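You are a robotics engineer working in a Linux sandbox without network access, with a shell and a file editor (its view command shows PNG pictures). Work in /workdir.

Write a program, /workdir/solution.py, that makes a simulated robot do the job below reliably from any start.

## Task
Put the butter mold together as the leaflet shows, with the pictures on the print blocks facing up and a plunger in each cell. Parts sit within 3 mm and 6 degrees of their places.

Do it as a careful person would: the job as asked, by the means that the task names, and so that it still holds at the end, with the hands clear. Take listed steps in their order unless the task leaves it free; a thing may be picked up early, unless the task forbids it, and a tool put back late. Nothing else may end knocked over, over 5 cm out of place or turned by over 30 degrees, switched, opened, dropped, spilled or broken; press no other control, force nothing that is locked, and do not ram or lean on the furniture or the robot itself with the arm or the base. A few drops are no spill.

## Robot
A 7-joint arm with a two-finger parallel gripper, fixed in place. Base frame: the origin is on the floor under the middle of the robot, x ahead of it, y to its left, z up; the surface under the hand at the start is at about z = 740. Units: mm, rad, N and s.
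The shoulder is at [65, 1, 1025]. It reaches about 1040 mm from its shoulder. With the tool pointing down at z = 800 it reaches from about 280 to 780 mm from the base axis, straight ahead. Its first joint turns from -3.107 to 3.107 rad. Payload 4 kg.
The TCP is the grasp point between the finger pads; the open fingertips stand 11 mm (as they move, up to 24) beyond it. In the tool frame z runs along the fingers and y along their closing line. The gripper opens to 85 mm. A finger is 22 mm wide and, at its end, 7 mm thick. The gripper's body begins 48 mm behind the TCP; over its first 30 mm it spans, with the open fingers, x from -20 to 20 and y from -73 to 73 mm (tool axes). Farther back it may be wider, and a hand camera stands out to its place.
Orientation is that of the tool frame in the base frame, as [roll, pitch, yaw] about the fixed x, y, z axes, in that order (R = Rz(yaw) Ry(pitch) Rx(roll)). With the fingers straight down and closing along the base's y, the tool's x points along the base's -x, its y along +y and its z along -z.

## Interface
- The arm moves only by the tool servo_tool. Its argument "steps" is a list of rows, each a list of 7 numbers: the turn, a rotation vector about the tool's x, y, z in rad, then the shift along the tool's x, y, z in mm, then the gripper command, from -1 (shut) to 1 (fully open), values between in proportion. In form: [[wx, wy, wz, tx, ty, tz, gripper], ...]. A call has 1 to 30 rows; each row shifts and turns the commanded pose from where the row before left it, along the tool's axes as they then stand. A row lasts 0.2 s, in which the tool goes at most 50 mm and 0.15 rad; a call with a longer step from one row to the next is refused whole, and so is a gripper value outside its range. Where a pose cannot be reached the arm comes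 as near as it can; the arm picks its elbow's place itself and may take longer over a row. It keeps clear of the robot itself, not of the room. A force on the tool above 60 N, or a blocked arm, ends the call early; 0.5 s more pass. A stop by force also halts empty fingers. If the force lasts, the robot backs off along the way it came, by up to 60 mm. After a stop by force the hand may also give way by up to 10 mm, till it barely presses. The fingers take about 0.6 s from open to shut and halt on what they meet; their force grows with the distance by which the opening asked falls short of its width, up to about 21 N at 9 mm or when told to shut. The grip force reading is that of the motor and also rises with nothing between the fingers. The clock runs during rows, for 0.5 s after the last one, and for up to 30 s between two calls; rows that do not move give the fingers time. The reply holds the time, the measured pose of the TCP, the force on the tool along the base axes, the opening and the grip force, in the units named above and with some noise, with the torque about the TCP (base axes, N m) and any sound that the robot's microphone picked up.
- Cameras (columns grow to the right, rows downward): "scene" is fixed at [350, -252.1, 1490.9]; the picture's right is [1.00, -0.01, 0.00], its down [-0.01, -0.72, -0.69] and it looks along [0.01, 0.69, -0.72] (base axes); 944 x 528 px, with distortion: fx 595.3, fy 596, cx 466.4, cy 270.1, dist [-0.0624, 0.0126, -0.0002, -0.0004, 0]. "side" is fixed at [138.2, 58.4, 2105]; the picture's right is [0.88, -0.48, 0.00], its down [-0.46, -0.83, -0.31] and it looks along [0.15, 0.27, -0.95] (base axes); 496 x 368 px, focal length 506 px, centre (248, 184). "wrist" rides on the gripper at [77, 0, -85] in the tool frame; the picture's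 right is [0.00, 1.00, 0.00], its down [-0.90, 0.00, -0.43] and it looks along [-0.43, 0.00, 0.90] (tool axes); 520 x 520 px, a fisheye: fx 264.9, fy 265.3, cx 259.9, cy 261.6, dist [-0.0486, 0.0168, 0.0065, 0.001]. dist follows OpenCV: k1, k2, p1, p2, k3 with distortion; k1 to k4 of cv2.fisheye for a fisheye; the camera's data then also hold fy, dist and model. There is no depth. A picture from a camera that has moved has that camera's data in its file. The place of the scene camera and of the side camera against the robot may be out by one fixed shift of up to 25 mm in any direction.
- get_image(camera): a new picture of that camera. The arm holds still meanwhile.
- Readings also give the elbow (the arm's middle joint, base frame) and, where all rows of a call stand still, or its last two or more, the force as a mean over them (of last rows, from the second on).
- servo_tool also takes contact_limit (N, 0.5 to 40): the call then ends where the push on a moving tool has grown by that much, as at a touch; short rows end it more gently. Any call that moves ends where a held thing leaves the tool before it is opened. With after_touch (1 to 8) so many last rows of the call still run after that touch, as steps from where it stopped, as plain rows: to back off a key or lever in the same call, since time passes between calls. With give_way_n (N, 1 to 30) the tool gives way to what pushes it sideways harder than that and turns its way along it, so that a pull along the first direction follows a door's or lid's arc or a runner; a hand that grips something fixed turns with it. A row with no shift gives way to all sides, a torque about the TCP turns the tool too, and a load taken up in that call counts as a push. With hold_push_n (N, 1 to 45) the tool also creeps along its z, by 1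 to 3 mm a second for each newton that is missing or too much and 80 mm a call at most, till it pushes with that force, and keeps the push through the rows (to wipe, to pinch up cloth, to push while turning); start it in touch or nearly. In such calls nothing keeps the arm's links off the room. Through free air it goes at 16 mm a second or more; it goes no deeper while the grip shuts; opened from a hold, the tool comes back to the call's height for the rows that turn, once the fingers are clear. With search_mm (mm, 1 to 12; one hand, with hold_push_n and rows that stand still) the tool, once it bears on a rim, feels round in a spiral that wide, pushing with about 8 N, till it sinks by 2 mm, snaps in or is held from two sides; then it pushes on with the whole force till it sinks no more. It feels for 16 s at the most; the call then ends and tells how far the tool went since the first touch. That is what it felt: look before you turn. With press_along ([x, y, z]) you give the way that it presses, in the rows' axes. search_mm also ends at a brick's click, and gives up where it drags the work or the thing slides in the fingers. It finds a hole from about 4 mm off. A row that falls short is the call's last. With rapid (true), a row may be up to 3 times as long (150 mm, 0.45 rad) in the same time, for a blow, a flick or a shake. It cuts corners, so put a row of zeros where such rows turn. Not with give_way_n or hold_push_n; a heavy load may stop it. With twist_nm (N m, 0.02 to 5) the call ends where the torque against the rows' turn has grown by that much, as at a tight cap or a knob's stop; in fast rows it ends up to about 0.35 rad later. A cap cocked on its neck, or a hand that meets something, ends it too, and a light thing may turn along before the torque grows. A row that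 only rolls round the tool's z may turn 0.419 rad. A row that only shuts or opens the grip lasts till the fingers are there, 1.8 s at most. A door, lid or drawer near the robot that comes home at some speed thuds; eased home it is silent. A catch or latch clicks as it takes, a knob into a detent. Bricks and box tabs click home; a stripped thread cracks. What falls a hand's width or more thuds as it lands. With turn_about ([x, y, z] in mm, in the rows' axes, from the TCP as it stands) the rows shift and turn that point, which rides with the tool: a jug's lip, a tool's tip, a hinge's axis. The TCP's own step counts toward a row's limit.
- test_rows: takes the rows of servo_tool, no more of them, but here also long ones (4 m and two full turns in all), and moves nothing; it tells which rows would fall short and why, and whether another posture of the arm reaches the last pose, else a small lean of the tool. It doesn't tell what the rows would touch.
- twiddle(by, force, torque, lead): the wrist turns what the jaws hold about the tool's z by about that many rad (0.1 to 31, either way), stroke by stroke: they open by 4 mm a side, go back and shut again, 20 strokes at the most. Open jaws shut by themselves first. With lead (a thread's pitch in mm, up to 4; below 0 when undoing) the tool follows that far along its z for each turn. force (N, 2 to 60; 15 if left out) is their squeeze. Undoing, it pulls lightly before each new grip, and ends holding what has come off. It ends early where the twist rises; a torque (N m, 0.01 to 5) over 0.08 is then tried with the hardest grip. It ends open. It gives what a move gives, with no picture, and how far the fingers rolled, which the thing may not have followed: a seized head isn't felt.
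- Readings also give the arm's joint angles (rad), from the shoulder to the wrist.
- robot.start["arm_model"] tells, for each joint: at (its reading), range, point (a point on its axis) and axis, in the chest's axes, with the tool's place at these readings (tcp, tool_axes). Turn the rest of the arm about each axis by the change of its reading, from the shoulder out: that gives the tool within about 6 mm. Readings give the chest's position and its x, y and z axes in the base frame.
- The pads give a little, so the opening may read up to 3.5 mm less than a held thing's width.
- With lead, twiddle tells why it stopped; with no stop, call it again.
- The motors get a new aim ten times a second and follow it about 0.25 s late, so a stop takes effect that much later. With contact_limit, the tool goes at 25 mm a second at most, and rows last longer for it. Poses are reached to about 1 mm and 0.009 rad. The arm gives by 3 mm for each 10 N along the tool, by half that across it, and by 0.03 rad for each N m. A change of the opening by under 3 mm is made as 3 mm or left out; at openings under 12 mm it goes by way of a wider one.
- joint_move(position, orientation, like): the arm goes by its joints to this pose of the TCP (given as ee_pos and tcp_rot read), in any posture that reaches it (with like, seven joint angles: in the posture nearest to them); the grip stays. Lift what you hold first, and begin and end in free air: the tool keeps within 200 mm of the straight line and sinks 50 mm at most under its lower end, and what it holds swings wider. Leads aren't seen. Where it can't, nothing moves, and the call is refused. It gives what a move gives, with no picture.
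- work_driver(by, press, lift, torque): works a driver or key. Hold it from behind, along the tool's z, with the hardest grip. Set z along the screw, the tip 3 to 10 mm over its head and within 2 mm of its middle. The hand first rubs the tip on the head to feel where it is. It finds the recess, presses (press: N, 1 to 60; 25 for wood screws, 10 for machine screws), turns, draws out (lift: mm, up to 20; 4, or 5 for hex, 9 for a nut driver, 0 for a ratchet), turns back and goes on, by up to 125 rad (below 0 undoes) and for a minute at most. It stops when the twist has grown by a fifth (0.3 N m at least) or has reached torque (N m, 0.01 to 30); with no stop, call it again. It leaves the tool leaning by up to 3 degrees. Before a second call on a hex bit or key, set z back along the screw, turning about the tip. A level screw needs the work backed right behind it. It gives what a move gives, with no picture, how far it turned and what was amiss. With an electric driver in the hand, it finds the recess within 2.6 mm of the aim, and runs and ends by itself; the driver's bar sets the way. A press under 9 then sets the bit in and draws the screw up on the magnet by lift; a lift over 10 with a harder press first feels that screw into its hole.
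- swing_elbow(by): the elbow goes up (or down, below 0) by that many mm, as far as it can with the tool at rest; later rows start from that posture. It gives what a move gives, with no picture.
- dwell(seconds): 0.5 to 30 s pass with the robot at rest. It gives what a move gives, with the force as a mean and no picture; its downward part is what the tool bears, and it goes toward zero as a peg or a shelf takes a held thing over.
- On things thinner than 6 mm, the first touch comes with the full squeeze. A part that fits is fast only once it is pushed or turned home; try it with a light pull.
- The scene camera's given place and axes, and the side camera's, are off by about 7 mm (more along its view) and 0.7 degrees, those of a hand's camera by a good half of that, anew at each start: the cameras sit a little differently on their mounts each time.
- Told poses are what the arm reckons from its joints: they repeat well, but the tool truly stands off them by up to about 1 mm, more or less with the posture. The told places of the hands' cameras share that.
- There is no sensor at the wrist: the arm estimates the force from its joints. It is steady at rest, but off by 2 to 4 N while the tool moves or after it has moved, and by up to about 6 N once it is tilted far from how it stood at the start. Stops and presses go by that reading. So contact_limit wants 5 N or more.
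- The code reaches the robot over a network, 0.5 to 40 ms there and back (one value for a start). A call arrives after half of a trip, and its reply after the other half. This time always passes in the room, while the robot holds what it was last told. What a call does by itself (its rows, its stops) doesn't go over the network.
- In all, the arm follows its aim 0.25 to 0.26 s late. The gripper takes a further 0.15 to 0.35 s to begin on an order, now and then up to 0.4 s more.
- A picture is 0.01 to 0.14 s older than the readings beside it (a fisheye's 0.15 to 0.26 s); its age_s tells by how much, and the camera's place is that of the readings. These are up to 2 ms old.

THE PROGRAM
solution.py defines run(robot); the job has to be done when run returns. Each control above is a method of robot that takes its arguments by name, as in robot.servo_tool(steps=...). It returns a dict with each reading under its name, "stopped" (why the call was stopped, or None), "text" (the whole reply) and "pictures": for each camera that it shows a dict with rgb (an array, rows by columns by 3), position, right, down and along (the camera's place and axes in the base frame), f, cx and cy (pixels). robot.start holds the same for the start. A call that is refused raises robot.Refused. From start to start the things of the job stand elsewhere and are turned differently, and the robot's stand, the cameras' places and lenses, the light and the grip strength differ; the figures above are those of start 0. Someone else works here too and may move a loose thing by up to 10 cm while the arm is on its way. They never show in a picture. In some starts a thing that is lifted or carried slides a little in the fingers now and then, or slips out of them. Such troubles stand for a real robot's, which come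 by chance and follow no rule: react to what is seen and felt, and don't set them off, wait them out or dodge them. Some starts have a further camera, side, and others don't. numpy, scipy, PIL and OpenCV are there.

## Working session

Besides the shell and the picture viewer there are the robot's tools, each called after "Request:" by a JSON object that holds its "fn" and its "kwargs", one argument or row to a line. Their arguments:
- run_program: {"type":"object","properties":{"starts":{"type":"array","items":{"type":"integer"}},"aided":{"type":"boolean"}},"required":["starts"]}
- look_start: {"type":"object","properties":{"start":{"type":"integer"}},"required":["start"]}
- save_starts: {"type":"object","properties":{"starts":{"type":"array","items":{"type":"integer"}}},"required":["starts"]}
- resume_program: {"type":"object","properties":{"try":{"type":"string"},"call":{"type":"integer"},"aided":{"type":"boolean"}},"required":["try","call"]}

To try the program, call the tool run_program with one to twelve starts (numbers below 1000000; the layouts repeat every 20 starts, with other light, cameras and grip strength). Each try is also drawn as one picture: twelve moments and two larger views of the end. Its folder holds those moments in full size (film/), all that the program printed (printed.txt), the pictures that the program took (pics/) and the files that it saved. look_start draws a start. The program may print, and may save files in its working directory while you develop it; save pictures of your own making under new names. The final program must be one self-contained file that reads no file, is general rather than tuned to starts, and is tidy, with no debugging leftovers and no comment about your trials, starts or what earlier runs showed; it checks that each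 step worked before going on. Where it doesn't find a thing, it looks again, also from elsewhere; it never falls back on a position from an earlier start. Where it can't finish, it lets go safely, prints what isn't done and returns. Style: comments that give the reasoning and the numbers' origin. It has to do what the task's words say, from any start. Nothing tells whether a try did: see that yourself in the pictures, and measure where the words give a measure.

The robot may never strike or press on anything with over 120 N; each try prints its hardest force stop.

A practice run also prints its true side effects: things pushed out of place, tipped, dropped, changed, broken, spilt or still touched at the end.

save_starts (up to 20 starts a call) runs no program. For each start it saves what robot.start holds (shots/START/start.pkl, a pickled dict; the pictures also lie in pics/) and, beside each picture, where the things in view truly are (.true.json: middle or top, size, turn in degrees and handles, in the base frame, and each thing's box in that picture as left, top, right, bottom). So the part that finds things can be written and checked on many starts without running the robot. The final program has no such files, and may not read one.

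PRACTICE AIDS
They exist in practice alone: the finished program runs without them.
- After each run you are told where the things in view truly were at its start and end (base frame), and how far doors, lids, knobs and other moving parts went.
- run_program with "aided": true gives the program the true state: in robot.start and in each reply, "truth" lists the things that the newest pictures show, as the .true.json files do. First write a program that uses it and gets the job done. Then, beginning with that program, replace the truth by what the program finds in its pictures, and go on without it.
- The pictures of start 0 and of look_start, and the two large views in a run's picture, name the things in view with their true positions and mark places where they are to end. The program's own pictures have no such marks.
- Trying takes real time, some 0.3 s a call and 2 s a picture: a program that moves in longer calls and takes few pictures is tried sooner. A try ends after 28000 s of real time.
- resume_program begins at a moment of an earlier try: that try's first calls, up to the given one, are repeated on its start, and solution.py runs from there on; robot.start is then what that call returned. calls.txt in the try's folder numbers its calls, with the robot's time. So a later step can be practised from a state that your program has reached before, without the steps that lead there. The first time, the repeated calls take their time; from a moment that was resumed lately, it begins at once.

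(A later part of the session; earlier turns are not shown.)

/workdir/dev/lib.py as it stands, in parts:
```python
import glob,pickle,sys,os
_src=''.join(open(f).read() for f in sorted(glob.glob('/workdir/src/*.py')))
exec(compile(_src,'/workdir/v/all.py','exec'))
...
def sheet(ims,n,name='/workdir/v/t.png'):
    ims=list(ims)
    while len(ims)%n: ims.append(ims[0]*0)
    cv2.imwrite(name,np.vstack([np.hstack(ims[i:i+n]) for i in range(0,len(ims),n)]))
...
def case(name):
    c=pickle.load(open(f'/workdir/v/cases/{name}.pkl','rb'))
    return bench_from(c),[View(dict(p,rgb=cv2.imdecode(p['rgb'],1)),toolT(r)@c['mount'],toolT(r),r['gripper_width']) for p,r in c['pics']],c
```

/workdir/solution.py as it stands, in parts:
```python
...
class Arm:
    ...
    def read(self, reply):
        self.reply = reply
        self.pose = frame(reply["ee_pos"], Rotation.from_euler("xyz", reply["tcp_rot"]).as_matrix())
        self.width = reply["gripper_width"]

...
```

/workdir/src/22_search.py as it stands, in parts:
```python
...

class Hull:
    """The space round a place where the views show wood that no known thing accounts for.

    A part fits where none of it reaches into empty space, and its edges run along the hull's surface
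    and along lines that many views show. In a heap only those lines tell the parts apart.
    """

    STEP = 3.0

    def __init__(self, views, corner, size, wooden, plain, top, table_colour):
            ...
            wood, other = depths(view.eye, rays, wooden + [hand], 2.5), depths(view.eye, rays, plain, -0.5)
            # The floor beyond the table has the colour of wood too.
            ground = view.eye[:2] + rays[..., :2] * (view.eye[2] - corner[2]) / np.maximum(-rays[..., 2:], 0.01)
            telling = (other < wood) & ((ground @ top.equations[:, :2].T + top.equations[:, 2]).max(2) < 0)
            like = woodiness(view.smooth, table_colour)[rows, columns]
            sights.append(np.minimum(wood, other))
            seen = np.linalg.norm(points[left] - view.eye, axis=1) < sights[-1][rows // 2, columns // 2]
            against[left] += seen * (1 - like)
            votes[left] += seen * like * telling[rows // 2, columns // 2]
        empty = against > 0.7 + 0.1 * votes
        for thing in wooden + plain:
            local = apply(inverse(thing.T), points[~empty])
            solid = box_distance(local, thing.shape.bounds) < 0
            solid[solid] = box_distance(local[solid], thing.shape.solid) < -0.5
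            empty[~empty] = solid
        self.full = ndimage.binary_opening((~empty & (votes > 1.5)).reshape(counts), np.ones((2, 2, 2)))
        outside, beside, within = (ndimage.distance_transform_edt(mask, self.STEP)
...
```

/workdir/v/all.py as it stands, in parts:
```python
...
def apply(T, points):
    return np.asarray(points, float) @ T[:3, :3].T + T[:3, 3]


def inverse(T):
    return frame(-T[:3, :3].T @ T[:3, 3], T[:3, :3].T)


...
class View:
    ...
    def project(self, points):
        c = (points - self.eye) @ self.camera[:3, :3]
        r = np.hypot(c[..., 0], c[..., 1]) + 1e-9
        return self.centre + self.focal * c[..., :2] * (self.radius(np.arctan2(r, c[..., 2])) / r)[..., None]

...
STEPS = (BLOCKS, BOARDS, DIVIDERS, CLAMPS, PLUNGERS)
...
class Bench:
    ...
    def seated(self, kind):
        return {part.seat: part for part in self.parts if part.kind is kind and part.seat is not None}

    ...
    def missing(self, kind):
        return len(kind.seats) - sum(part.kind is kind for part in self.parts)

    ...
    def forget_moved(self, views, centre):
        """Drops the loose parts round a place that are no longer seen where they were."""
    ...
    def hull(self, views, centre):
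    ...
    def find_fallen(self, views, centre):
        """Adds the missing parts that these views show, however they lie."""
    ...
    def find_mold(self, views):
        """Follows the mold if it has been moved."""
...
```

```bash
cd /workdir; sed -n 271,510p src/60_job.py; cat dev/footer.py
```

```text
        for sunk, ranges, doubt, needed in (
                (0, (0, 0, 0, 0, 0), (0.3, 0.3, 0.3, 0.004, 0.004), 0),
                (5, (0, 0, 5, 0, 0), (0.3, 0.3, 1.5, 0.004, 0.004), 2),
                (17, (0, 0, 7, 0, 0), (0.3, 0.3, 1.5, 0.004, 0.004), 6),
                (2, (4, 0, 7, 0, 0.2 if knocked else 0.08), (1.5, 0.3, 1.5, 0.004, 0.03), 2 if knocked else 4)):
            T = snap(shape, shifted(before, -sunk * UP), [view], others, ranges + (roll,), pivot)
            T, agreed = fit(shape, T, [view], others, doubt + (0.004 + roll / 5,), pivot=pivot)
            if best is None or advantage(shape, T, best, view, others) > needed:
                best = T
        print("   in hand", parts_of(inverse(before @ pivot) @ best @ pivot) * MR, round(agreement(shape, best, [view], others), 2), "width", self.arm.width)  #DBG
        self.in_hand = inverse(view.tool) @ best

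    def lower(self, T, start, end=-3.5):
        """Lowers the held part from start to end over T, or till it bears on something. Returns how far over T it is then."""
        goal = T @ inverse(self.in_hand)
        self.move(shifted(goal, start * UP))
        stop = self.arm.press(shifted(goal, end * UP), 8)
        self.check_hold()
        print("   after " if stop or end < 0 else "   passed", parts_of(inverse(T) @ self.arm.pose @ self.in_hand) * MR, (stop or "")[:14], np.array(self.arm.reply["force"]))  #DBG
        return (self.arm.pose - goal)[2, 3]

    # ---- putting down

    def insert(self, goal):
        arm, bench, kind = self.arm, self.bench, self.held.kind
        # The arm lands within half a millimetre, which is all the play there is. So a part that
        # catches is lifted, measured again and tried a little along or across the mold.
        for attempt, nudge in enumerate(NUDGES):
            seat = bench.seat_pose(kind, goal.seat) @ goal.turned
            view = self.hover(seat, kind.entry + HOVER, attempt > 0 or not self.held.level)
            if not bench.align([view], [Thing(kind.shape, view.tool @ self.in_hand)]):
                raise Hitch("the mold has moved", bench.base.T[:3, 3])
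            seat = bench.seat_pose(kind, goal.seat) @ goal.turned
            height = self.enter(shifted(seat, bench.base.T[:3, :2] @ nudge), attempt)
            if height < 0.6 * kind.snag:
                if height < -1.5:
                    # No touch yet: the part sits higher in the fingers than it seemed.
                    arm.press(shifted(arm.aim, -6 * UP), 6)
                self.let_go(seat).seat = goal.seat
                return
        bench.doubt_seats()
        raise Hitch("a %s does not go in" % kind.name, seat[:3, 3])

    def enter(self, seat, attempt):
        """Works the held part down into a seat. Returns how far over it the part ends."""
        kind = self.held.kind
        if kind is BOARDS:
            # Nothing holds the blocks across the mold yet, so a board comes down further out and then lines them up.
            height = self.lower(stepped(seat, (0, -BLOCK_PLAY - 1 if attempt else -4, 0, 0, 0, 0)), kind.entry + 3, 14)
            if height > 16:
                return height
            self.arm.press(shifted(seat @ inverse(self.in_hand), 14 * UP), 8)
            return self.hook_in(seat, (145.9, 0, 0), 10, 0.035, attempt)
        if kind is CLAMPS:
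            height = self.lower(seat, kind.entry + 3, 12)
            return height if height > 14 else self.hook_in(seat, (7, 0, 22.5), 6.1, 0.25, attempt)
        height = self.lower(seat, kind.entry + 3)
        if height > 0.6 * kind.snag and kind is not PLUNGERS:
            # A block is held low enough to slide any way on the rim it rests on; a divider would swivel but for the
            # way across the pads. Friction and the arm's give swallow the first millimetre.
            ways = [(np.cos(a), np.sin(a) * (kind is BLOCKS)) for a in ALL_ROUND[::2]]
            self.arm.rub([size * self.bench.base.T[:3, :2] @ way for size in (1.2, 2.4) for way in ways] + [np.zeros(3)] * 6, 8)
            self.check_hold()
            height = (self.arm.pose @ self.in_hand - seat)[2, 3]
            print("   rubbed", parts_of(inverse(seat) @ self.arm.pose @ self.in_hand) * MR, (self.arm.reply["stopped"] or "")[:60], np.array(self.arm.reply["force"]))  #DBG
            if 2 < height < kind.entry - 5:
                height = self.lower(seat, height + 1)
        return height

    def hook_in(self, seat, edge, rim, tilt, attempt):
        """Dips one edge of the held part into its slot, moves it up to the slot's wall, levels the part and lowers it.

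        The slots for boards and clamps have no lead-in, but their walls line a tilted part up.
        edge is a point on the part's lower edge, and rim the slot's depth. Returns how far over the seat the part ends.
        """
        def pose(side, along, height, angle):
            pivot = frame(np.multiply(edge, (side, 1, 1)))
            return stepped(seat @ pivot, (along * side, 0, height, 0, angle * side, 0)) @ inverse(pivot) @ inverse(self.in_hand)

        # Halfway down its tilt the one edge is in the slot and the other still clears the rim.
        dip = rim - edge[0] * tilt
        ways = []
        for side in BOTH:
            way = [pose(side, *step) for step in ((-2, rim + 4, tilt), (-2, dip, tilt), (1.7, dip, tilt), (1.7, rim - 3, 0))]
            room = min(clearance(T, self.arm.width, self.bench.obstacles()) for T in way)
            if room > 0.5 and all(self.arm.reaches(T, easy=True) for T in way):
                ways.append((-room, side, way))
        if not ways:
            return self.lower(seat, rim + 3)
        _, side, way = sorted(ways)[attempt % len(ways)]
        self.move(way[0], speed=0.5)
        if self.arm.press(way[1], 8):
            print("   dip stopped")  #DBG
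            return rim
        self.move(*way[2:], speed=0.5)
        print("   hook", side, np.array(self.arm.reply["force"]), [round(w[0], 1) for w in ways])  #DBG
        height = self.lower(stepped(seat, (0.8 * side, 0, 0, 0, 0, 0)), rim - 3.5)
        # Friction at the wall can halt a part that is in the slot, so that one is pressed once more in the middle.
        return self.lower(seat, height + 1) if 1 < height < rim - 2 else height

    def set_down(self, goal):
        """Puts the held part on a free spot and looks how it stands there."""
        self.hover(goal.T, HOVER, True)
        if self.lower(goal.T, HOVER - 2) < -2:
            self.arm.press(shifted(self.arm.aim, -5 * UP), 6)
        self.search(self.let_go(goal.T).middle)

    def put_aside(self):
        """Frees the hand of a part that did not get to its goal: where it stood before, or else on a free spot."""
        arm, bench, grip = self.arm, self.bench, self.grip
        part = Part(self.held.kind, arm.aim @ self.in_hand)
        before = [Goal(self.held.T)] if self.held.level and bench.gap_of(part.shape, self.held.T) > -2 else []
        spots = (free_spots(arm, bench, part, rest) for rest in itertools.chain(*part.kind.rests))
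        for goals in itertools.chain([before], spots):
            goals = [goal for goal in goals if arm.reaches(goal.T @ grip.tool) and (goal.T @ grip.tool)[2, 2] < -0.25]
            for goal in sorted(goals, key=lambda goal: goal.cost + strain(arm, goal.T @ grip.tool)):
                if tightness(arm, grip, goal.T, RELEASE_ROOM, HOVER, bench.obstacles()) is not None:
                    return self.set_down(goal)
        raise Unfinished("there is no place to set a %s down" % part.kind.name)

    def drag(self, part, tool, shift):
        """Slides a part that no grip reaches by pressing on it with the shut fingertips."""
        arm = self.arm
        self.straighten()
        arm.set_opening(0)
        self.travel(shifted(tool, 25 * UP))
        was = part.T
        if not self.refit(part, [self.look()]):
            raise Hitch("a %s is not where it was" % part.kind.name, part.middle)
        tool = shifted(tool, (part.T - was)[:3, 3])
        if arm.press(shifted(tool, -10 * UP), 6):
            arm.rub([u * shift for u in np.r_[0, 0, np.linspace(0, 1, 26), 1, 1]], 6)
        arm.move(shifted(arm.aim, 35 * UP), speed=0.5)
        part.T = shifted(part.T, shift)
        self.search(part.middle)

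    # ---- the steps

    def advance(self, kind):
        """Seats one part of this kind, or else does something that brings one nearer to that."""
        arm, bench = self.arm, self.bench
        loose = [part for part in bench.loose(kind) if bench.lift_needed(part)] or bench.loose(kind)
        # A fallen part may lean on others or lie in their way, so it goes first.
        fallen = [part for part in loose if tilt_of(part.T) > 0.1 or part.T[2, 3] > bench.table + 10]
        for group in (fallen, [part for part in loose if part not in fallen]):
            plan = plan_seating(arm, bench, group) or first(plan_step(arm, bench, part) for part in group)
            if plan:
                return self.transfer(*plan)
            for part in group:
                plan = plan_drag(arm, bench, part)
                if plan:
                    print(kind.name, "drag", plan[1], "call", len(REC.log))  #DBG
                    return self.drag(part, *plan)
        in_the_way = [part for part in bench.parts if part.seat is None and (
            part.gap(bench.base) < 5 or any(part.gap(other, 60) < 60 for other in loose if other is not part))]
        plan = first(plan_relay(arm, bench, part, range(len(part.kind.rests)), lambda stage: True) for part in in_the_way)
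        if plan is None:
            raise Unfinished("no %s can be taken" % kind.name)
        return self.transfer(*plan)

    def transfer(self, part, grip, goal):
        print(part.kind.name, "to", goal.seat, "lean", round(np.arccos(min(1, -(part.T @ grip.tool)[2, 2])), 2), "t", self.arm.reply["time"], "call", len(REC.log), "width", grip.width, "cost", round(grip.cost, 2), "end lean", round(np.arccos(min(1, -(goal.T @ grip.tool)[2, 2])), 2))  #DBG
        # The attempt counts as failed unless it gets to its end.
        self.bench.failures.append(part.T @ grip.tool)
        self.take(part, grip)
        if goal.seat is None:
            self.set_down(goal)
        else:
            self.insert(goal)
        self.bench.failures.pop()

    def back_off(self):
        """Gets clear of whatever the hand is among: a full hand upwards, an empty one the way it points."""
        way = UP if self.held else -self.arm.aim[:3, 2]
        self.arm.move(shifted(self.arm.aim, 30 * way), speed=0.5)
        self.check_hold()

    def assemble(self):
        """Does the leaflet's steps in their order, and goes on to the next only when one has been seen to be done."""
        bench = self.bench
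        hitch, most_seated, idle = None, 0, 0
        # Clearing five dividers away and turning a fallen board over takes a dozen rounds that seat nothing.
        while idle < 16:
            try:
                if hitch:
                    self.back_off()
                    if self.held:
                        self.put_aside()
                    self.search(hitch.where)
                    hitch = None
                kind = next((kind for kind in STEPS if bench.free_seats(kind)), None)
                if bench.unchecked() and bench.unchecked() is not kind:
                    self.inspect()
                elif kind is None:
                    return
                elif bench.loose(kind):
                    self.advance(kind)
                else:
                    self.search(bench.base.T[:3, 3])
                    if bench.free_seats(kind) and not bench.loose(kind):
                        raise Unfinished("a %s was not found" % kind.name)
            except Hitch as new:
                print("Hitch:", new)
                print("   at", new.where, "call", len(REC.log))  #DBG
                hitch = new
            seated = sum(part.seat is not None for part in bench.parts)
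            most_seated, idle = max(seated, most_seated), 0 if seated > most_seated else idle + 1
        raise Unfinished("too many steps went wrong")

    def give_up(self):
        """Sets what the hand holds down on whatever is under it, and gets the fingers clear."""
        arm = self.arm
        if self.held:
            arm.press(shifted(arm.aim, (self.bench.table - arm.aim[2, 3]) * UP), 6)
            arm.set_opening(arm.width + RELEASE_ROOM)
            self.held = None
        self.back_off()


MR = np.array([1, 1, 1, 1000, 1000, 1000])  #DBG


def run(robot):
    job = Job(robot)
    try:
        job.find_bench()
        job.find_all_parts()
        job.assemble()
    except (Unfinished, Hitch, robot.Refused) as reason:
        job.give_up()
        left = ["%d of the %ss" % (len(job.bench.free_seats(kind)), kind.name) for kind in STEPS if job.bench.free_seats(kind)]
        print("Not done: %s. Not in place: %s." % (reason, ", ".join(left) or "none that is known, but the last look failed"))
    job.withdraw()


# ======== development only: record every call; for rehearsing the recovery, let chosen parts fall
import pickle as _pk, time as _tm, traceback as _tb, random as _rnd
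_run = run
INJECT = {}
#INJECT#
class _Rec:
    def __init__(s, r):
        s._r = r; s.start = r.start; s.Refused = r.Refused; s.log = [("start", {}, s._pack(r.start))]
        s.drop = False; s.width = 85; s.rnd = _rnd.Random(int(1000 * sum(r.start["joint angles"]) + sum(r.start["ee_pos"])) + INJECT.get("seed", 0))
    def _pack(s, o):
        o = dict(o)
        if o.get("pictures"):
            o["pictures"] = {c: {**p, "rgb": cv2.imencode(".png", p["rgb"])[1]} for c, p in o["pictures"].items()}
        return o
    def __getattr__(s, n):
        f = getattr(s._r, n)
        def g(**k):
            if n == "servo_tool" and s.drop and len(k["steps"]) > 8:
                s.drop = False; rows = [list(r) for r in k["steps"]]
                cut = s.rnd.randint(*INJECT.get("rows", (2, 14))); cut = min(cut, len(rows) - 5); rows = rows[:cut + 4]
                for r in rows[cut:]: r[6] = min(1, (s.width + 9) / 42.5 - 1)
                f(steps=rows); o = dict(f(steps=[[0, 0, 0, 0, 0, 0, -1]])); o["stopped"] = "the held thing left the tool"
                print("INJECT at row", cut)
            else: o = f(**k)
            s.width = o.get("gripper_width", s.width)
            s.log.append((n, k, s._pack(o))); return o
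        return g
_take = Job.take
def _take2(job, part, grip):
    if part.kind.name == INJECT.get("until"): raise SystemExit
    _take(job, part, grip)
    name = part.kind.name
    if INJECT.get(name, 0) > 0 and part.level and REC.rnd.random() < INJECT.get("p", 1):
        INJECT[name] -= 1; REC.drop = True
Job.take = _take2
def _state(job):
    b = job.bench
    return dict(call=len(REC.log) - 1, mount=job.mount, table=b.table, colour=b.colour, base=b.base.T.copy(), leaflet=b.leaflet.T, trays=[(t.T, 2 * t.shape.half - 2) for t in b.trays],
      holders=[(h.shape is BOARD_HOLDER, h.T) for h in b.holders], parts=[(p.kind.name, p.T.copy(), p.seat) for p in b.parts], not_bare=b.not_bare.data)
CASES = []; STATES = []
def _saver(name):
    f = getattr(Job, name)
    def g(job, *a):
        if not job.held:
            c = _state(job); c.update(time=job.arm.reply["time"], aim=job.arm.aim, grip=job.arm.grip, what=name, arg=a[0] if name == "search" else None, checked=[p.checked for p in job.bench.parts], failures=list(job.bench.failures), start={k: REC.start[k] for k in ("arm_model", "chest position")})
            STATES.append(c)
        return f(job, *a)
    setattr(Job, name, g)
for _n in ("advance", "inspect", "search"): _saver(_n)
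def _resume(rec):
    import glob
    c = [dict(c, run=f.split("/")[-2][:3]) for f in sorted(glob.glob("/workdir/runs/*/states.pkl")) for c in _pk.load(open(f, "rb")) if abs(c["time"] - rec.start["time"]) < 25 and np.linalg.norm(c["aim"][:3, 3] - rec.start["ee_pos"]) < 3]
    c = min(c, key=lambda c: np.linalg.norm(c["aim"][:3, 3] - rec.start["ee_pos"]) + 9 * (c["run"] != INJECT.get("run", c["run"]))); print("resume", c["run"], c["call"], c["what"])
    rec.start = {**c["start"], **rec.start}; job = Job(rec); b = job.bench; job.mount = c["mount"]; job.arm.aim = c["aim"]; job.arm.grip = c["grip"]
    b.table = c["table"]; b.colour = c["colour"]; b.base = Thing(BASE, c["base"]); b.leaflet = Thing(SHEET, c["leaflet"]); b.failures = c["failures"]
    b.trays = [Thing(tray_shape(*z), T) for T, z in c["trays"]]; b.holders = [Thing(BOARD_HOLDER if k else DIVIDER_HOLDER, T) for k, T in c["holders"]]; b.not_bare = cKDTree(c["not_bare"])
    for (n, T, seat), ch in zip(c["parts"], c["checked"]):
        p = Part({k.name: k for k in STEPS}[n], T); p.seat = seat; p.checked = ch; b.parts.append(p)
    job.find_bench = lambda: None
    job.find_all_parts = lambda: job.search(c["arg"]) if c["what"] == "search" else None
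    globals()["Job"] = lambda robot: job

_explore = Job.explore
def _explore2(job, views, centre):
    c = _state(job); c["centre"] = centre; c["views"] = [v.call for v in views]; CASES.append(c)
    _explore(job, views, centre); c["after"] = [(p.kind.name, p.T.copy(), p.seat) for p in job.bench.parts]
Job.explore = _explore2
_look = Job.look
def _look2(job):
    v = _look(job); v.call = len(REC.log) - 1; return v
Job.look = _look2
REC = None
def run(robot):
    global REC
    REC = _Rec(robot); t = _tm.time(); c = _tm.process_time()
    np.set_printoptions(precision=1, suppress=True, linewidth=200, legacy="1.25")
    import contextlib
    try:
        with open("dbg.txt", "w") as f, contextlib.redirect_stdout(f):
            if "arm_model" not in robot.start or robot.start["time"] > 1: _resume(REC)
            try: _run(REC)
            except SystemExit: pass
    finally:
        print("".join(l for l in open("dbg.txt") if not l.startswith(" ") and " call " not in l and not l.startswith(("base", "missing")))[-400:])
        _pk.dump(REC.log, open("log.pkl", "wb")); _pk.dump(CASES, open("cases.pkl", "wb")); _pk.dump(STATES, open("states.pkl", "wb"))
        open("time.txt", "w").write("%.0f s real, %.0f s cpu\n" % (_tm.time() - t, _tm.process_time() - c))
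```

```bash
cd /workdir; cat > dev/final.py <<'E'
"""src without the debugging lines -> solution.py"""
import glob, re, py_compile
text = "".join(open(f).read() for f in sorted(glob.glob("/workdir/src/*.py")))
text = "".join(l for l in text.splitlines(True) if "#DBG" not in l)
text = re.sub(r"\n{4,}", "\n\n\n", text)
open("/workdir/solution.py", "w").write(text)
py_compile.compile("/workdir/solution.py", doraise=True)
lines = text.splitlines()
print(len(lines), "lines;", sum(len(l) > 120 for l in lines), "over 120; longest", max(map(len, lines)))
E
python3 dev/final.py; python3 -m pyflakes solution.py 2>&1 | head; cat dev/lib.py; cat dev/t_fallen.py; ls v/cases; df -h /workdir | tail -1
```

```text
2105 lines; 24 over 120; longest 137
python3.13: No module named pyflakes
import glob,pickle,sys,os
_src=''.join(open(f).read() for f in sorted(glob.glob('/workdir/src/*.py')))
exec(compile(_src,'/workdir/v/all.py','exec'))
open('/workdir/v/all.py','w').write(_src)
np.set_printoptions(precision=2,suppress=True,linewidth=200,legacy="1.25")
def load(run):
    """list of (call index, picture, last readings)"""
    L=pickle.load(open(f'/workdir/runs/{run}/log.pkl','rb')); out=[]; last=None
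    for i,(n,k,o) in enumerate(L):
        if 'ee_pos' in o: last=o
        if o.get('pictures') and 'wrist' in o['pictures']:
            p=dict(o['pictures']['wrist']); p['rgb']=cv2.imdecode(p['rgb'],1); out.append((i,p,last))
    return out
def toolT(r): return frame(r['ee_pos'],Rotation.from_euler('xyz',r['tcp_rot']).as_matrix())
def camT(p):
    U,_,V=np.linalg.svd(np.array([p['right'],p['down'],p['along']],float).T); return frame(p['position'],U@V)
import json
def truth(s):
    T={}
    for f in glob.glob(f'/workdir/shots/{s%20}/pics/*.true.json'):
        for t in json.load(open(f))['things']: T[(t['name'],tuple(t['centre']))]=t
    return [(t['name'].split()[-1],flat(t['centre'][0],t['centre'][1],t['foot_top_z'][0],np.radians(t['yaw']))) for t in T.values()]
def draw(view,items,others=(),k=3,crop=None):
    im=cv2.resize(view.rgb[:,:,::-1],None,fx=k,fy=k,interpolation=cv2.INTER_CUBIC); P=[]
    for i,(sh,T) in enumerate(items):
        e=Edges(sh,T,view,list(others)+[x for j,x in enumerate(items) if j!=i],3)
        for p,c in zip(e.pixels,e.crowded):
            cv2.circle(im,tuple(np.rint(((p+.5)*k-.5)*16).astype(int)),16,(255,255,0) if c else (255,0,255),-1,cv2.LINE_AA,4); P.append(p)
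    if crop and P:
        c=(np.min(P,0)+np.max(P,0))/2*k; im=cv2.getRectSubPix(im,(crop,crop),tuple(np.rint(c)))
    return im
def sheet(ims,n,name='/workdir/v/t.png'):
    ims=list(ims)
    while len(ims)%n: ims.append(ims[0]*0)
    cv2.imwrite(name,np.vstack([np.hstack(ims[i:i+n]) for i in range(0,len(ims),n)]))
S={s.name:s for s in (BASE,BOARD,DIVIDER,BLOCK,CLAMP,PLUNGER)}
def survey(s):
    return [os.path.basename(d) for d in glob.glob(f'/workdir/runs/00[67]_start{s}')][0]
def calibrated(s):
    T,mount,tab,L=pickle.load(open(f'/workdir/v/cal{s%2}.pkl','rb'))[s]
    return [View(p,toolT(r)@mount,toolT(r),r['gripper_width']) for i,p,r in load(survey(s))],T,tab,L
def bench_of(s):
    d=pickle.load(open(f'/workdir/v/bench{s%2}.pkl','rb'))[s]; K={k.name:k for k in STEPS}
    b=Bench(d['table']); b.base=Thing(BASE,d['base']); b.leaflet=Thing(SHEET,d['leaflet'])
    b.trays=[Thing(tray_shape(*z),T) for T,z in d['trays']]; b.parts=[Part(K[n],T) for n,T in d['parts']]
    return b
class FakeRobot:
    def __init__(s,k): s.start=pickle.load(open(f'/workdir/shots/{k}/start.pkl','rb'))
def draw(view,items,others=(),k=3,crop=None):
    im=cv2.resize(view.rgb[:,:,::-1],None,fx=k,fy=k,interpolation=cv2.INTER_CUBIC); P=[]
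    for i,(sh,T) in enumerate(items):
        e=Edges(sh,T,view,list(others)+[Thing(*x) for j,x in enumerate(items) if j!=i],3)
        for p,c in zip(e.pixels,e.crowded):
            cv2.circle(im,tuple(np.rint(((p+.5)*k-.5)*16).astype(int)),16,(255,255,0) if c else (255,0,255),-1,cv2.LINE_AA,4); P.append(p)
    if crop and P:
        c=(np.min(P,0)+np.max(P,0))/2*k; im=cv2.getRectSubPix(im,(crop,crop),tuple(np.rint(c)))
    return im
def views_of(run,mount):
    return {i:View(p,toolT(r)@mount,toolT(r),r['gripper_width']) for i,p,r in load(run)}
KINDS={k.name:k for k in STEPS}
def cases_of(run): return pickle.load(open(f'/workdir/v/cases_{run}.pkl','rb'))
def bench_from(c):
    b=Bench(c['table']); b.colour=c['colour']; b.base=Thing(BASE,c['base']); b.leaflet=Thing(SHEET,c['leaflet'])
    b.trays=[Thing(tray_shape(*z),T) for T,z in c['trays']]
    for n,T,seat in c['parts']:
        p=Part(KINDS[n],T); p.seat=seat; b.parts.append(p)
    return b
RUNS011=['011_start%d'%s for s in (0,1,3,4,6,8,9,10)]
MR=np.array([1,1,1,1000,1000,1000])
def full(s):
    V,T,tab,L=calibrated(s); b=bench_of(s); c=b.base.T[:3,3]; b.learn_colour(V[:3],c); b.find_bare_table(V[:3],c); b.note_holders()
    arm=Arm(FakeRobot(s)); return b,arm
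def cases_of(run): return pickle.load(open(f'/workdir/runs/{run}/cases.pkl','rb'))
def bench_from(c):
    b=Bench(c['table']); b.colour=c['colour']; b.base=Thing(BASE,c['base']); b.leaflet=Thing(SHEET,c['leaflet'])
    b.trays=[Thing(tray_shape(*z),T) for T,z in c['trays']]; b.holders=[Thing(BOARD_HOLDER if k else DIVIDER_HOLDER,T) for k,T in c['holders']]; b.not_bare=cKDTree(c['not_bare'])
    for n,T,seat in c['parts']:
        p=Part(KINDS[n],T); p.seat=seat; b.parts.append(p)
    return b
RUNS015=['015_start%d'%s for s in (20,21,23,24,28,29)]
def state_of(run,i=-1):
    c=pickle.load(open(f'/workdir/runs/{run}/states.pkl','rb'))[i]; b=bench_from(c); b.failures=c['failures']
    arm=Arm(FakeRobot(int(run.split('start')[1])%20)); arm.aim=arm.pose=c['aim']; return b,arm,c
def case(name):
    c=pickle.load(open(f'/workdir/v/cases/{name}.pkl','rb'))
    return bench_from(c),[View(dict(p,rgb=cv2.imdecode(p['rgb'],1)),toolT(r)@c['mount'],toolT(r),r['gripper_width']) for p,r in c['pics']],c
exec(open('/workdir/dev/lib.py').read())
import time,io,contextlib
VERBOSE=True
for name in sys.argv[1:]:
    b,V,c=case(name); t=time.time(); o=io.StringIO()
    with contextlib.redirect_stdout(o):
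        b.find_mold(V); b.forget_moved(V,c['centre']); miss=[b.missing(k) for k in STEPS]; b.find_fallen(V,c['centre'])
    L=o.getvalue().split('\n'); cands=sorted((l for l in L if 'cand' in l),key=lambda l:-float(l.split()[-2]))
    print(name,miss,'->',[b.missing(k) for k in STEPS],len(cands),'cands %.0f s'%(time.time()-t))
    for l in [l for l in L if 'fallen' in l]+cands[:int(os.environ.get('N',2))]: print('    ',' '.join(l.split()))
blo2.pkl
boa11.pkl
boa8.pkl
cla14a.pkl
cla14b.pkl
cla7.pkl
div11.pkl
div14.pkl
div2a.pkl
div2b.pkl
div8a.pkl
div8b.pkl
div8c.pkl
plu11a.pkl
plu11b.pkl
plu2a.pkl
plu2b.pkl
plu7a.pkl
plu7b.pkl
/dev/vda        252G   13G   69G  16% /
```

Request:
{"fn": "run_program", "kwargs": {
  "starts": [106,107,108,109]
}}

```text
start 106: the program ran to its end; ended at 804 s after 446 calls; force stops 0; side effects: none; picture: runs/041_start106/film.png
truly, at the start (base frame, mm): marble mold base middle [471.0, 332.0, 752.0], turned 63.0 degrees; print block middle [582.0, 65.0, 754.0], turned -48.0 degrees; print block middle [633.0, 112.0, 754.0], turned -48.0 degrees; print block middle [685.0, 159.0, 754.0], turned -48.0 degrees; print block middle [748.0, 202.0, 754.0], turned 67.0 degrees; grooved side board middle [200.0, 564.0, 775.0], turned 58.0 degrees; grooved side board middle [251.0, 531.0, 775.0], turned 58.0 degrees; mold divider middle [259.0, 396.0, 777.0], turned 58.0 degrees; mold divider middle [289.0, 442.0, 777.0], turned 58.0 degrees; mold divider middle [318.0, 488.0, 777.0], turned 58.0 degrees; mold divider middle [348.0, 535.0, 777.0], turned 58.0 degrees; mold divider middle [377.0, 581.0, 777.0], turned 58.0 degrees; mold clamp middle [885.0, 114.0, 767.0], turned 31.0 degrees; mold clamp middle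 [833.0, 82.0, 771.0], turned 79.0 degrees; butter plunger middle [634.0, 7.0, 780.0], turned -48.0 degrees; butter plunger middle [712.0, 20.0, 780.0], turned 140.0 degrees
truly, at the end (base frame, mm): marble mold base middle [471.0, 332.0, 752.0], turned 63.0 degrees; print block middle [483.0, 357.0, 769.0], turned -27.0 degrees; print block middle [459.0, 308.0, 769.0], turned -26.0 degrees; print block middle [435.0, 260.0, 769.0], turned -27.0 degrees; print block middle [508.0, 405.0, 769.0], turned 154.0 degrees; grooved side board middle [446.0, 345.0, 785.0], turned -117.0 degrees; grooved side board middle [496.0, 319.0, 785.0], turned 63.0 degrees; mold divider middle [423.0, 236.0, 797.0], turned 63.0 degrees; mold divider middle [471.0, 332.0, 797.0], turned 63.0 degrees; mold divider middle [495.0, 380.0, 797.0], turned 63.0 degrees; mold divider middle [519.0, 429.0, 797.0], turned 63.0 degrees; mold divider middle [447.0, 284.0, 797.0], turned 63.0 degrees; mold clamp middle [530.0, 449.0, 815.0], turned 63.0 degrees; mold clamp middle [413.0, 215.0, 815.0], turned 63.0 degrees; butter plunger middle [435.0, 260.0, 815.0], turned -26.0 degrees; butter plunger middle [459.0, 308.0, 815.0], turned 154.0 degrees

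start 107: the program ran to its end; ended at 815 s after 449 calls; force stops 0; side effects: none; picture: runs/041_start107/film.png
truly, at the start (base frame, mm): marble mold base middle [434.0, 386.0, 752.0], turned -143.0 degrees; print block middle [479.0, 175.0, 754.0], turned -45.0 degrees; print block middle [529.0, 225.0, 754.0], turned -45.0 degrees; print block middle [578.0, 274.0, 754.0], turned -45.0 degrees; print block middle [757.0, 418.0, 750.0], turned 156.0 degrees; grooved side board middle [110.0, 672.0, 775.0], turned 42.0 degrees; grooved side board middle [151.0, 627.0, 775.0], turned 42.0 degrees; mold divider middle [123.0, 494.0, 777.0], turned 42.0 degrees; mold divider middle [164.0, 531.0, 777.0], turned 42.0 degrees; mold divider middle [204.0, 568.0, 777.0], turned 42.0 degrees; mold divider middle [245.0, 605.0, 777.0], turned 42.0 degrees; mold divider middle [286.0, 642.0, 777.0], turned 42.0 degrees; mold clamp middle [643.0, 111.0, 771.0], turned 0.0 degrees; mold clamp middle [763.0, 204.0, 769.0], turned 57.0 degrees; butter plunger middle [535.0, 120.0, 780.0], turned -45.0 degrees; butter plunger middle [584.0, 170.0, 780.0], turned -45.0 degrees
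truly, at the end (base frame, mm): marble mold base middle [434.0, 386.0, 752.0], turned -143.0 degrees; print block middle [456.0, 403.0, 769.0], turned -53.0 degrees; print block middle [413.0, 370.0, 769.0], turned -53.0 degrees; print block middle [499.0, 435.0, 769.0], turned -53.0 degrees; print block middle [369.0, 338.0, 769.0], turned -143.0 degrees; grooved side board middle [417.0, 408.0, 785.0], turned -143.0 degrees; grooved side board middle [451.0, 364.0, 785.0], turned 37.0 degrees; mold divider middle [477.0, 418.0, 797.0], turned 37.0 degrees; mold divider middle [434.0, 386.0, 797.0], turned 37.0 degrees; mold divider middle [520.0, 451.0, 797.0], turned 37.0 degrees; mold divider middle [391.0, 353.0, 797.0], turned 37.0 degrees; mold divider middle [348.0, 321.0, 797.0], turned 37.0 degrees; mold clamp middle [329.0, 308.0, 815.0], turned 37.0 degrees; mold clamp middle [538.0, 465.0, 815.0], turned 37.0 degrees; butter plunger middle [370.0, 337.0, 815.0], turned -53.0 degrees; butter plunger middle [412.0, 370.0, 815.0], turned -53.0 degrees

start 108: the program ran to its end; ended at 912 s after 472 calls; force stops 0; side effects: none; picture: runs/041_start108/film.png
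truly, at the start (base frame, mm): marble mold base middle [272.0, 481.0, 752.0], turned 45.0 degrees; print block middle [412.0, 175.0, 754.0], turned -46.0 degrees; print block middle [462.0, 224.0, 754.0], turned -46.0 degrees; print block middle [512.0, 273.0, 754.0], turned -46.0 degrees; print block middle [668.0, 399.0, 750.0], turned -135.0 degrees; grooved side board middle [30.0, 715.0, 775.0], turned 41.0 degrees; grooved side board middle [70.0, 670.0, 775.0], turned 41.0 degrees; mold divider middle [40.0, 537.0, 777.0], turned 41.0 degrees; mold divider middle [81.0, 573.0, 777.0], turned 41.0 degrees; mold divider middle [123.0, 609.0, 777.0], turned 41.0 degrees; mold divider middle [164.0, 646.0, 777.0], turned 41.0 degrees; mold divider middle [205.0, 682.0, 777.0], turned 41.0 degrees; mold clamp middle [542.0, 79.0, 771.0], turned 89.0 degrees; mold clamp middle [643.0, 150.0, 771.0], turned 132.0 degrees; butter plunger middle [466.0, 119.0, 780.0], turned -46.0 degrees; butter plunger middle [516.0, 168.0, 780.0], turned -46.0 degrees
truly, at the end (base frame, mm): marble mold base middle [272.0, 481.0, 752.0], turned 45.0 degrees; print block middle [291.0, 501.0, 769.0], turned -45.0 degrees; print block middle [215.0, 423.0, 769.0], turned -45.0 degrees; print block middle [329.0, 539.0, 769.0], turned -45.0 degrees; print block middle [254.0, 462.0, 769.0], turned -135.0 degrees; grooved side board middle [252.0, 500.0, 785.0], turned -135.0 degrees; grooved side board middle [292.0, 461.0, 785.0], turned 45.0 degrees; mold divider middle [272.0, 481.0, 797.0], turned 45.0 degrees; mold divider middle [234.0, 442.0, 797.0], turned 45.0 degrees; mold divider middle [310.0, 519.0, 797.0], turned 45.0 degrees; mold divider middle [196.0, 404.0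, 797.0], turned 45.0 degrees; mold divider middle [348.0, 557.0, 797.0], turned 45.0 degrees; mold clamp middle [363.0, 573.0, 815.0], turned -135.0 degrees; mold clamp middle [179.0, 387.0, 815.0], turned -135.0 degrees; butter plunger middle [215.0, 422.0, 815.0], turned 44.0 degrees; butter plunger middle [253.0, 461.0, 815.0], turned 45.0 degrees

start 109: the program ran to its end; ended at 768 s after 412 calls; force stops 0; side effects: none; picture: runs/041_start109/film.png
truly, at the start (base frame, mm): marble mold base middle [348.0, 454.0, 752.0], turned 133.0 degrees; print block middle [408.0, 170.0, 754.0], turned -46.0 degrees; print block middle [458.0, 219.0, 754.0], turned -46.0 degrees; print block middle [508.0, 268.0, 754.0], turned -46.0 degrees; print block middle [645.0, 420.0, 750.0], turned 15.0 degrees; grooved side board middle [39.0, 694.0, 775.0], turned 48.0 degrees; grooved side board middle [83.0, 654.0, 775.0], turned 48.0 degrees; mold divider middle [68.0, 519.0, 777.0], turned 48.0 degrees; mold divider middle [105.0, 559.0, 777.0], turned 48.0 degrees; mold divider middle [142.0, 600.0, 777.0], turned 48.0 degrees; mold divider middle [180.0, 641.0, 777.0], turned 48.0 degrees; mold divider middle [217.0, 681.0, 777.0], turned 48.0 degrees; mold clamp middle [575.0, 91.0, 769.0], turned -111.0 degrees; mold clamp middle [620.0, 178.0, 771.0], turned 146.0 degrees; butter plunger middle [508.0, 57.0, 780.0], turned 79.0 degrees; butter plunger middle [512.0, 163.0, 780.0], turned -46.0 degrees
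truly, at the end (base frame, mm): marble mold base middle [348.0, 454.0, 752.0], turned 133.0 degrees; print block middle [329.0, 474.0, 769.0], turned -47.0 degrees; print block middle [366.0, 434.0, 769.0], turned -47.0 degrees; print block middle [403.0, 394.0, 769.0], turned -47.0 degrees; print block middle [293.0, 513.0, 769.0], turned 43.0 degrees; grooved side board middle [369.0, 473.0, 785.0], turned 133.0 degrees; grooved side board middle [328.0, 434.0, 785.0], turned -47.0 degrees; mold divider middle [311.0, 493.0, 797.0], turned -47.0 degrees; mold divider middle [422.0, 375.0, 797.0], turned -47.0 degrees; mold divider middle [385.0, 414.0, 797.0], turned -47.0 degrees; mold divider middle [348.0, 454.0, 797.0], turned -47.0 degrees; mold divider middle [274.0, 533.0, 797.0], turned -47.0 degrees; mold clamp middle [259.0, 549.0, 815.0], turned -47.0 degrees; mold clamp middle [438.0, 357.0, 815.0], turned 133.0 degrees; butter plunger middle [330.0, 473.0, 815.0], turned 133.0 degrees; butter plunger middle [294.0, 513.0, 815.0], turned 42.0 degrees
```

View /workdir/runs/041_start108/film.png

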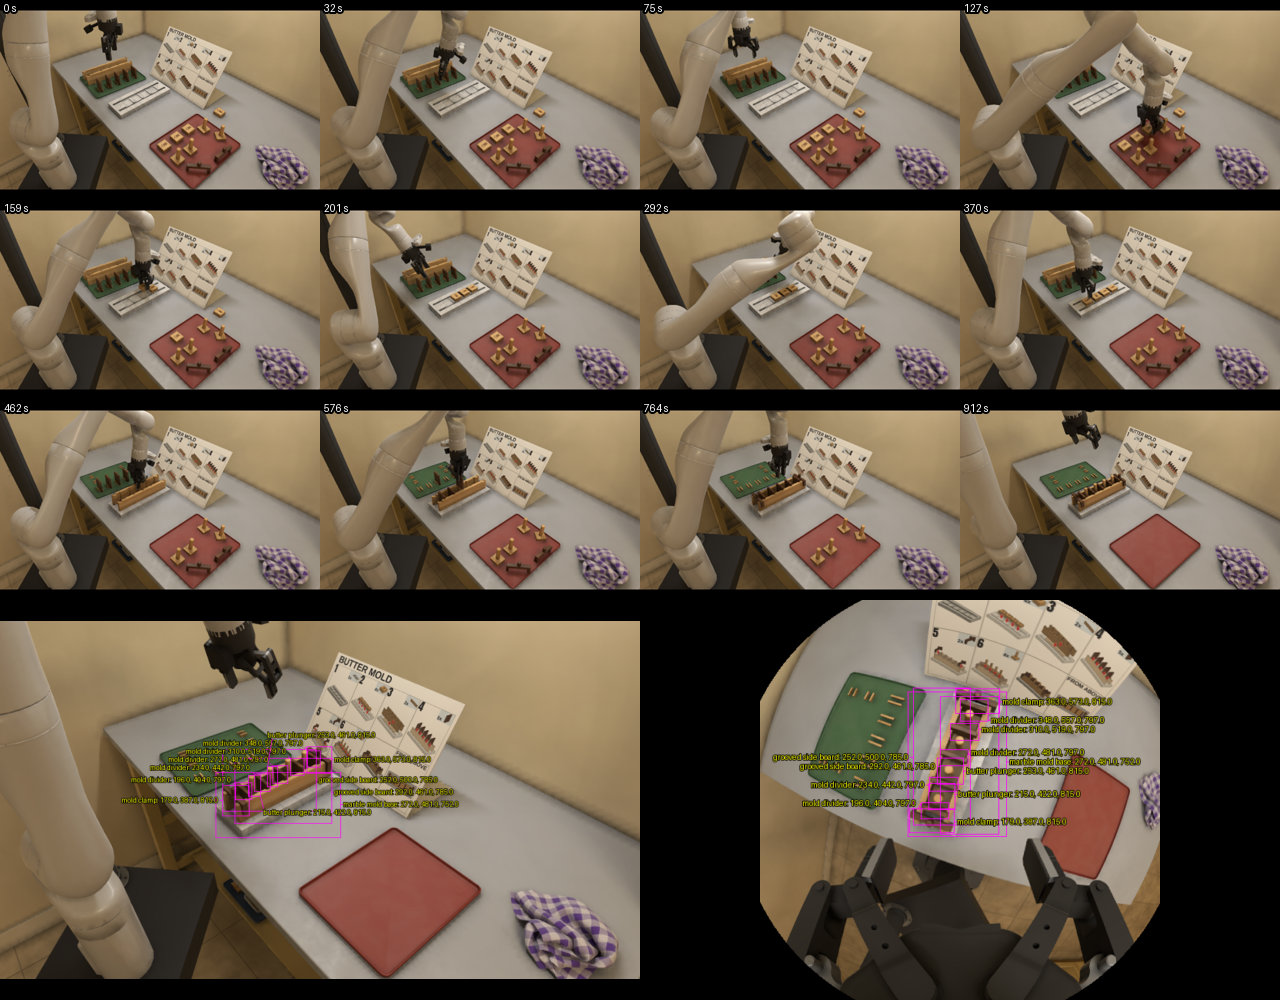

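```bash
cd /workdir; for s in 106 107 108 109; do echo == $s; cat runs/041_start$s/printed.txt | tail -5; done; ls runs/041_start108 runs/041_start108/film; cp solution.py bak/final_041.py
```

```text
== 106
== 107
== 108
== 109
runs/041_start108:
calls.txt
film
film.png
pics
printed.txt
solution.py

runs/041_start108/film:
00_0s.png
01_32s.png
02_75s.png
03_127s.png
04_159s.png
05_201s.png
06_292s.png
07_370s.png
08_462s.png
09_576s.png
10_764s.png
11_912s.png
```

```bash
cd /workdir; export OMP_NUM_THREADS=1 OPENBLAS_NUM_THREADS=1; cat > /tmp/a.py <<'E'
exec(open('/workdir/dev/lib.py').read())
W={'plu2a':(387,496,830),'plu11a':(550,271,822),'cla14a':(233,351,824),'div8a':(190,398,821)}
ims=[]
for n,w in W.items():
    b,V,c=case(n); print(n,len(V),[b.missing(k) for k in STEPS],[len(b.seated(k)) for k in STEPS], c['centre'], b.base.T[:3,3])
    for v in V:
        p=v.project(np.array([w],float))[0]
        ims.append(cv2.resize(cv2.getRectSubPix(v.rgb[:,:,::-1].copy(),(110,110),tuple(p)),(220,220),interpolation=cv2.INTER_CUBIC))
sheet(ims,7)
E
python3 /tmp/a.py
```

```text
plu2a 7 [0, 0, 0, 0, 1] [4, 2, 5, 2, 2] [404.63 479.58 861.68] [458.45 418.25 739.8 ]
plu11a 7 [0, 0, 0, 0, 1] [4, 2, 5, 2, 1] [555.14 286.63 860.68] [477.09 308.04 739.18]
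cla14a 7 [0, 0, 0, 1, 0] [4, 2, 5, 0, 0] [219.57 359.16 846.76] [321.44 442.04 739.17]
div8a 7 [0, 0, 0, 0, 0] [4, 2, 0, 0, 0] [122.98 610.15 776.52] [272.63 480.66 739.37]
```

View /workdir/v/t.png

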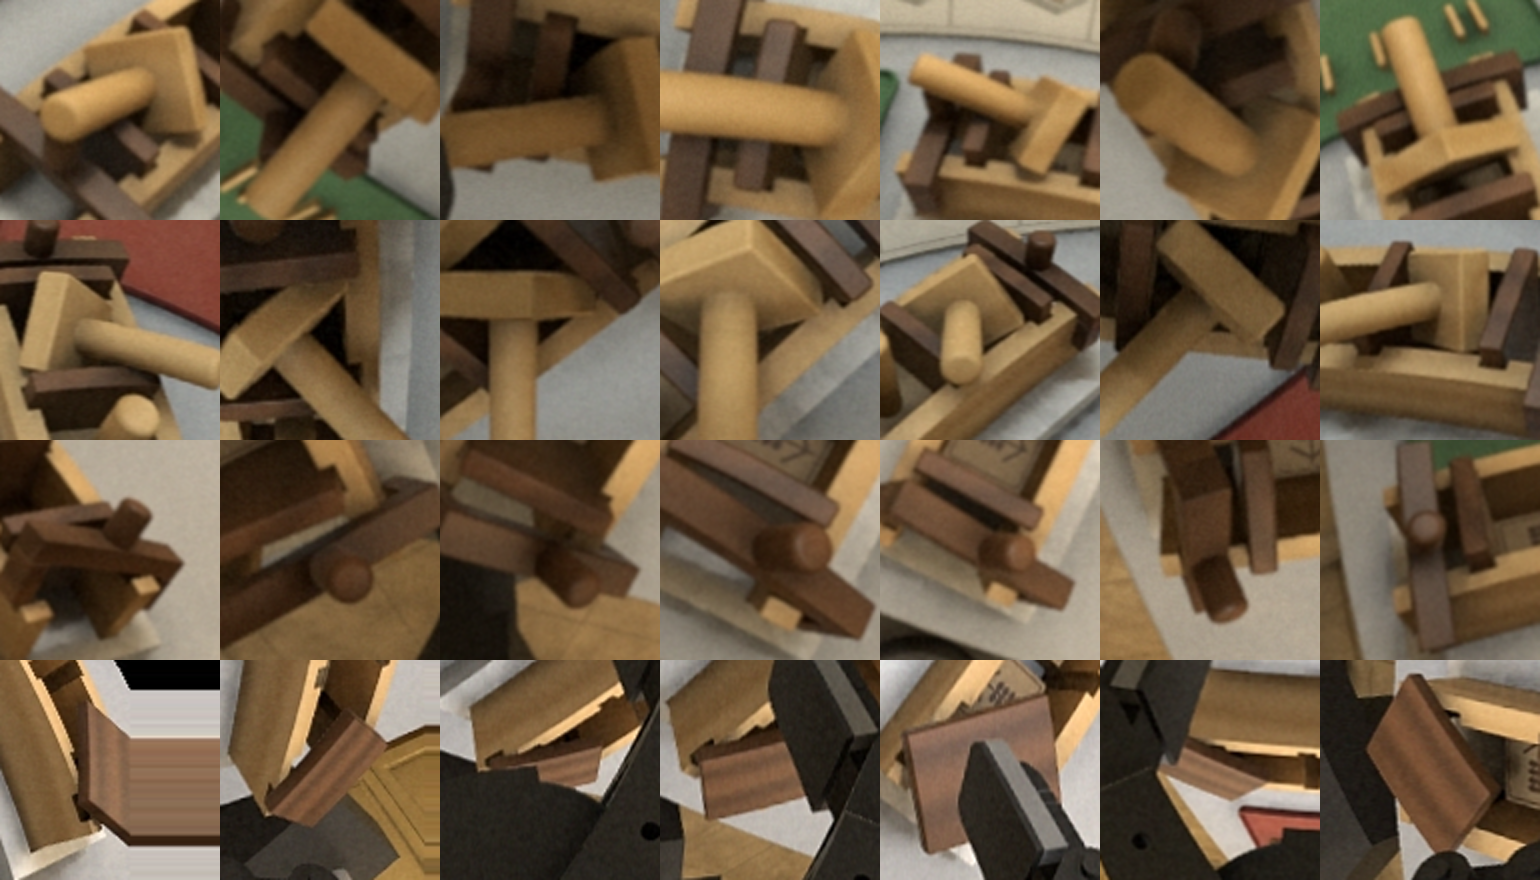

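```bash
cd /workdir; export OMP_NUM_THREADS=1 OPENBLAS_NUM_THREADS=1; cat > /tmp/b.py <<'E'
exec(open('/workdir/dev/lib.py').read())
import time,io,contextlib
src=open('/workdir/src/22_search.py').read()
cls=src[src.index('class Hull'):]
W=float(os.environ.get('W',0.5))
cls=cls.replace("votes[left] += seen * like * telling[rows // 2, columns // 2]",
 "votes[left] += seen * like * np.where(telling[rows // 2, columns // 2], 1, %f * np.isfinite(wood)[rows // 2, columns // 2])"%W)
exec(cls)
VERBOSE=True
for name in sys.argv[1:]:
    b,V,c=case(name); t=time.time(); o=io.StringIO()
    with contextlib.redirect_stdout(o):
        b.find_mold(V); b.forget_moved(V,c['centre']); miss=[b.missing(k) for k in STEPS]
    h=b.hull(V,c['centre']); print(name,miss,[(len(l),apply(inverse(b.base.T),l).min(0).round(),apply(inverse(b.base.T),l).max(0).round()) for l in h.lumps], '%.0f s'%(time.time()-t))
    with contextlib.redirect_stdout(o):
        b.find_fallen(V,c['centre'])
    L=o.getvalue().split('\n'); cands=sorted((l for l in L if 'cand' in l),key=lambda l:-float(l.split()[-2]))
    print(name,miss,'->',[b.missing(k) for k in STEPS],len(cands),'cands %.0f s'%(time.time()-t))
    for l in [l for l in L if 'fallen' in l]+cands[:int(os.environ.get('N',2))]: print('    ',' '.join(l.split()))
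E
python3 /tmp/b.py plu2a plu11a cla14a & python3 /tmp/b.py div8b plu7a div2a > /tmp/o2; wait; cat /tmp/o2
```

```text
plu2a [0, 0, 0, 0, 1] [(10608, array([-104.,  -37.,   43.]), array([141.,  33., 124.])), (854, array([  -5., -180.,   58.]), array([  64., -151.,  100.])), (304, array([  95., -170.,   46.]), array([ 161., -147.,   76.])), (201, array([ 203., -162.,   43.]), array([ 233., -148.,   70.]))] 11 s
plu2a [0, 0, 0, 0, 1] -> [0, 0, 0, 0, 0] 20 cands 28 s
     fallen plunger [407.56 474.08 821.94] [-0.58 0.63 0.51] 0.76 False None
     cand plunger [407.56 474.08 821.94] [-0.58 0.63 0.51] (648, 810) 0.76 -2.7
     cand plunger [407.62 474.07 821.99] [ 0.58 -0.63 0.51] (631, 799) 0.75 -2.6
plu11a [0, 0, 0, 0, 1] [(10078, array([-133.,  -30.,   46.]), array([101.,  46., 127.])), (810, array([-209., -148.,   58.]), array([-149., -103.,   97.])), (561, array([-288.,  -92.,   58.]), array([-232.,  -57.,   85.])), (231, array([-114., -182.,   49.]), array([ -60., -143.,   73.]))] 10 s
plu11a [0, 0, 0, 0, 1] -> [0, 0, 0, 0, 0] 21 cands 28 s
     fallen plunger [560.28 290.9 816.55] [ 0.71 -0.49 0.51] 0.8 False None
     cand plunger [560.28 290.9 816.55] [ 0.71 -0.49 0.51] (560, 657) 0.8 -3.0
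     cand plunger [560.28 290.97 816.56] [ 0.71 -0.48 0.51] (543, 649) 0.79 -3.0
cla14a [0, 0, 0, 1, 0] [(13056, array([-144.,  -54.,   25.]), array([ 66.,  37., 124.]))] 11 s
cla14a [0, 0, 0, 1, 0] -> [0, 0, 0, 0, 0] 8 cands 26 s
     fallen clamp [218.29 354.86 800.96] [-0.27 0.35 0.9 ] 0.76 False None
     cand clamp [218.29 354.86 800.96] [-0.27 0.35 0.9 ] (808, 1027) 0.76 -0.4
     cand clamp [422.44 528.09 785.31] [-0.07 -0.02 1. ] (156, 304) 0.45 -3.4
div8b [0, 0, 1, 0, 0] [(4142, array([-108.,   37.,   34.]), array([ 98.,  76., 103.])), (20, array([-59., 212.,  37.]), array([-54., 220.,  49.])), (30, array([-68.,  51.,  82.]), array([-57.,  61.,  88.])), (8, array([-61., 201.,  34.]), array([-57., 205.,  37.]))] 11 s
div8b [0, 0, 1, 0, 0] -> [0, 0, 1, 0, 0] 11 cands 25 s
     cand divider [310.06 518.53 778.11] [0.02 0.01 1. ] (66, 148) 0.35 -2.1
     cand divider [285.17 550.49 777.13] [ 0.33 -0.12 0.94] (205, 669) 0.29 -0.2
plu7a [0, 0, 0, 0, 1] [(9854, array([-135.,  -36.,   43.]), array([110.,  35., 121.])), (93, array([112.,  11.,  85.]), array([130.,  39.,  97.])), (82, array([ -74., -247.,   19.]), array([ -62., -237.,   43.])), (96, array([112., -38.,  85.]), array([131., -13., 100.]))] 10 s
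plu7a [0, 0, 0, 0, 1] -> [0, 0, 0, 0, 1] 8 cands 24 s
     cand plunger [412.58 370.06 804.32] [-0.01 -0. 1. ] (247, 555) 0.42 0.1
     cand plunger [404.63 360.09 802.13] [-0.16 0.94 0.29] (128, 493) 0.24 -4.8
div2a [0, 0, 1, 0, 0] [(18334, array([-110.,  -32.,   28.]), array([117.,  48., 136.])), (532, array([-104., -171.,   58.]), array([ -40., -152.,   82.])), (647, array([  -6., -178.,   58.]), array([  62., -153.,   91.])), (596, array([-325.,  -76.,   22.]), array([-276.,  -42.,   52.]))] 11 s
div2a [0, 0, 1, 0, 0] -> [0, 0, 1, 0, 0] 28 cands 33 s
     cand divider [656.04 452.81 787.01] [ 0.23 -0.97 -0.07] (280, 535) 0.49 -37.7
     cand divider [625.82 472.08 816.41] [-0.1 -0.01 -1. ] (284, 571) 0.46 -30.7
```

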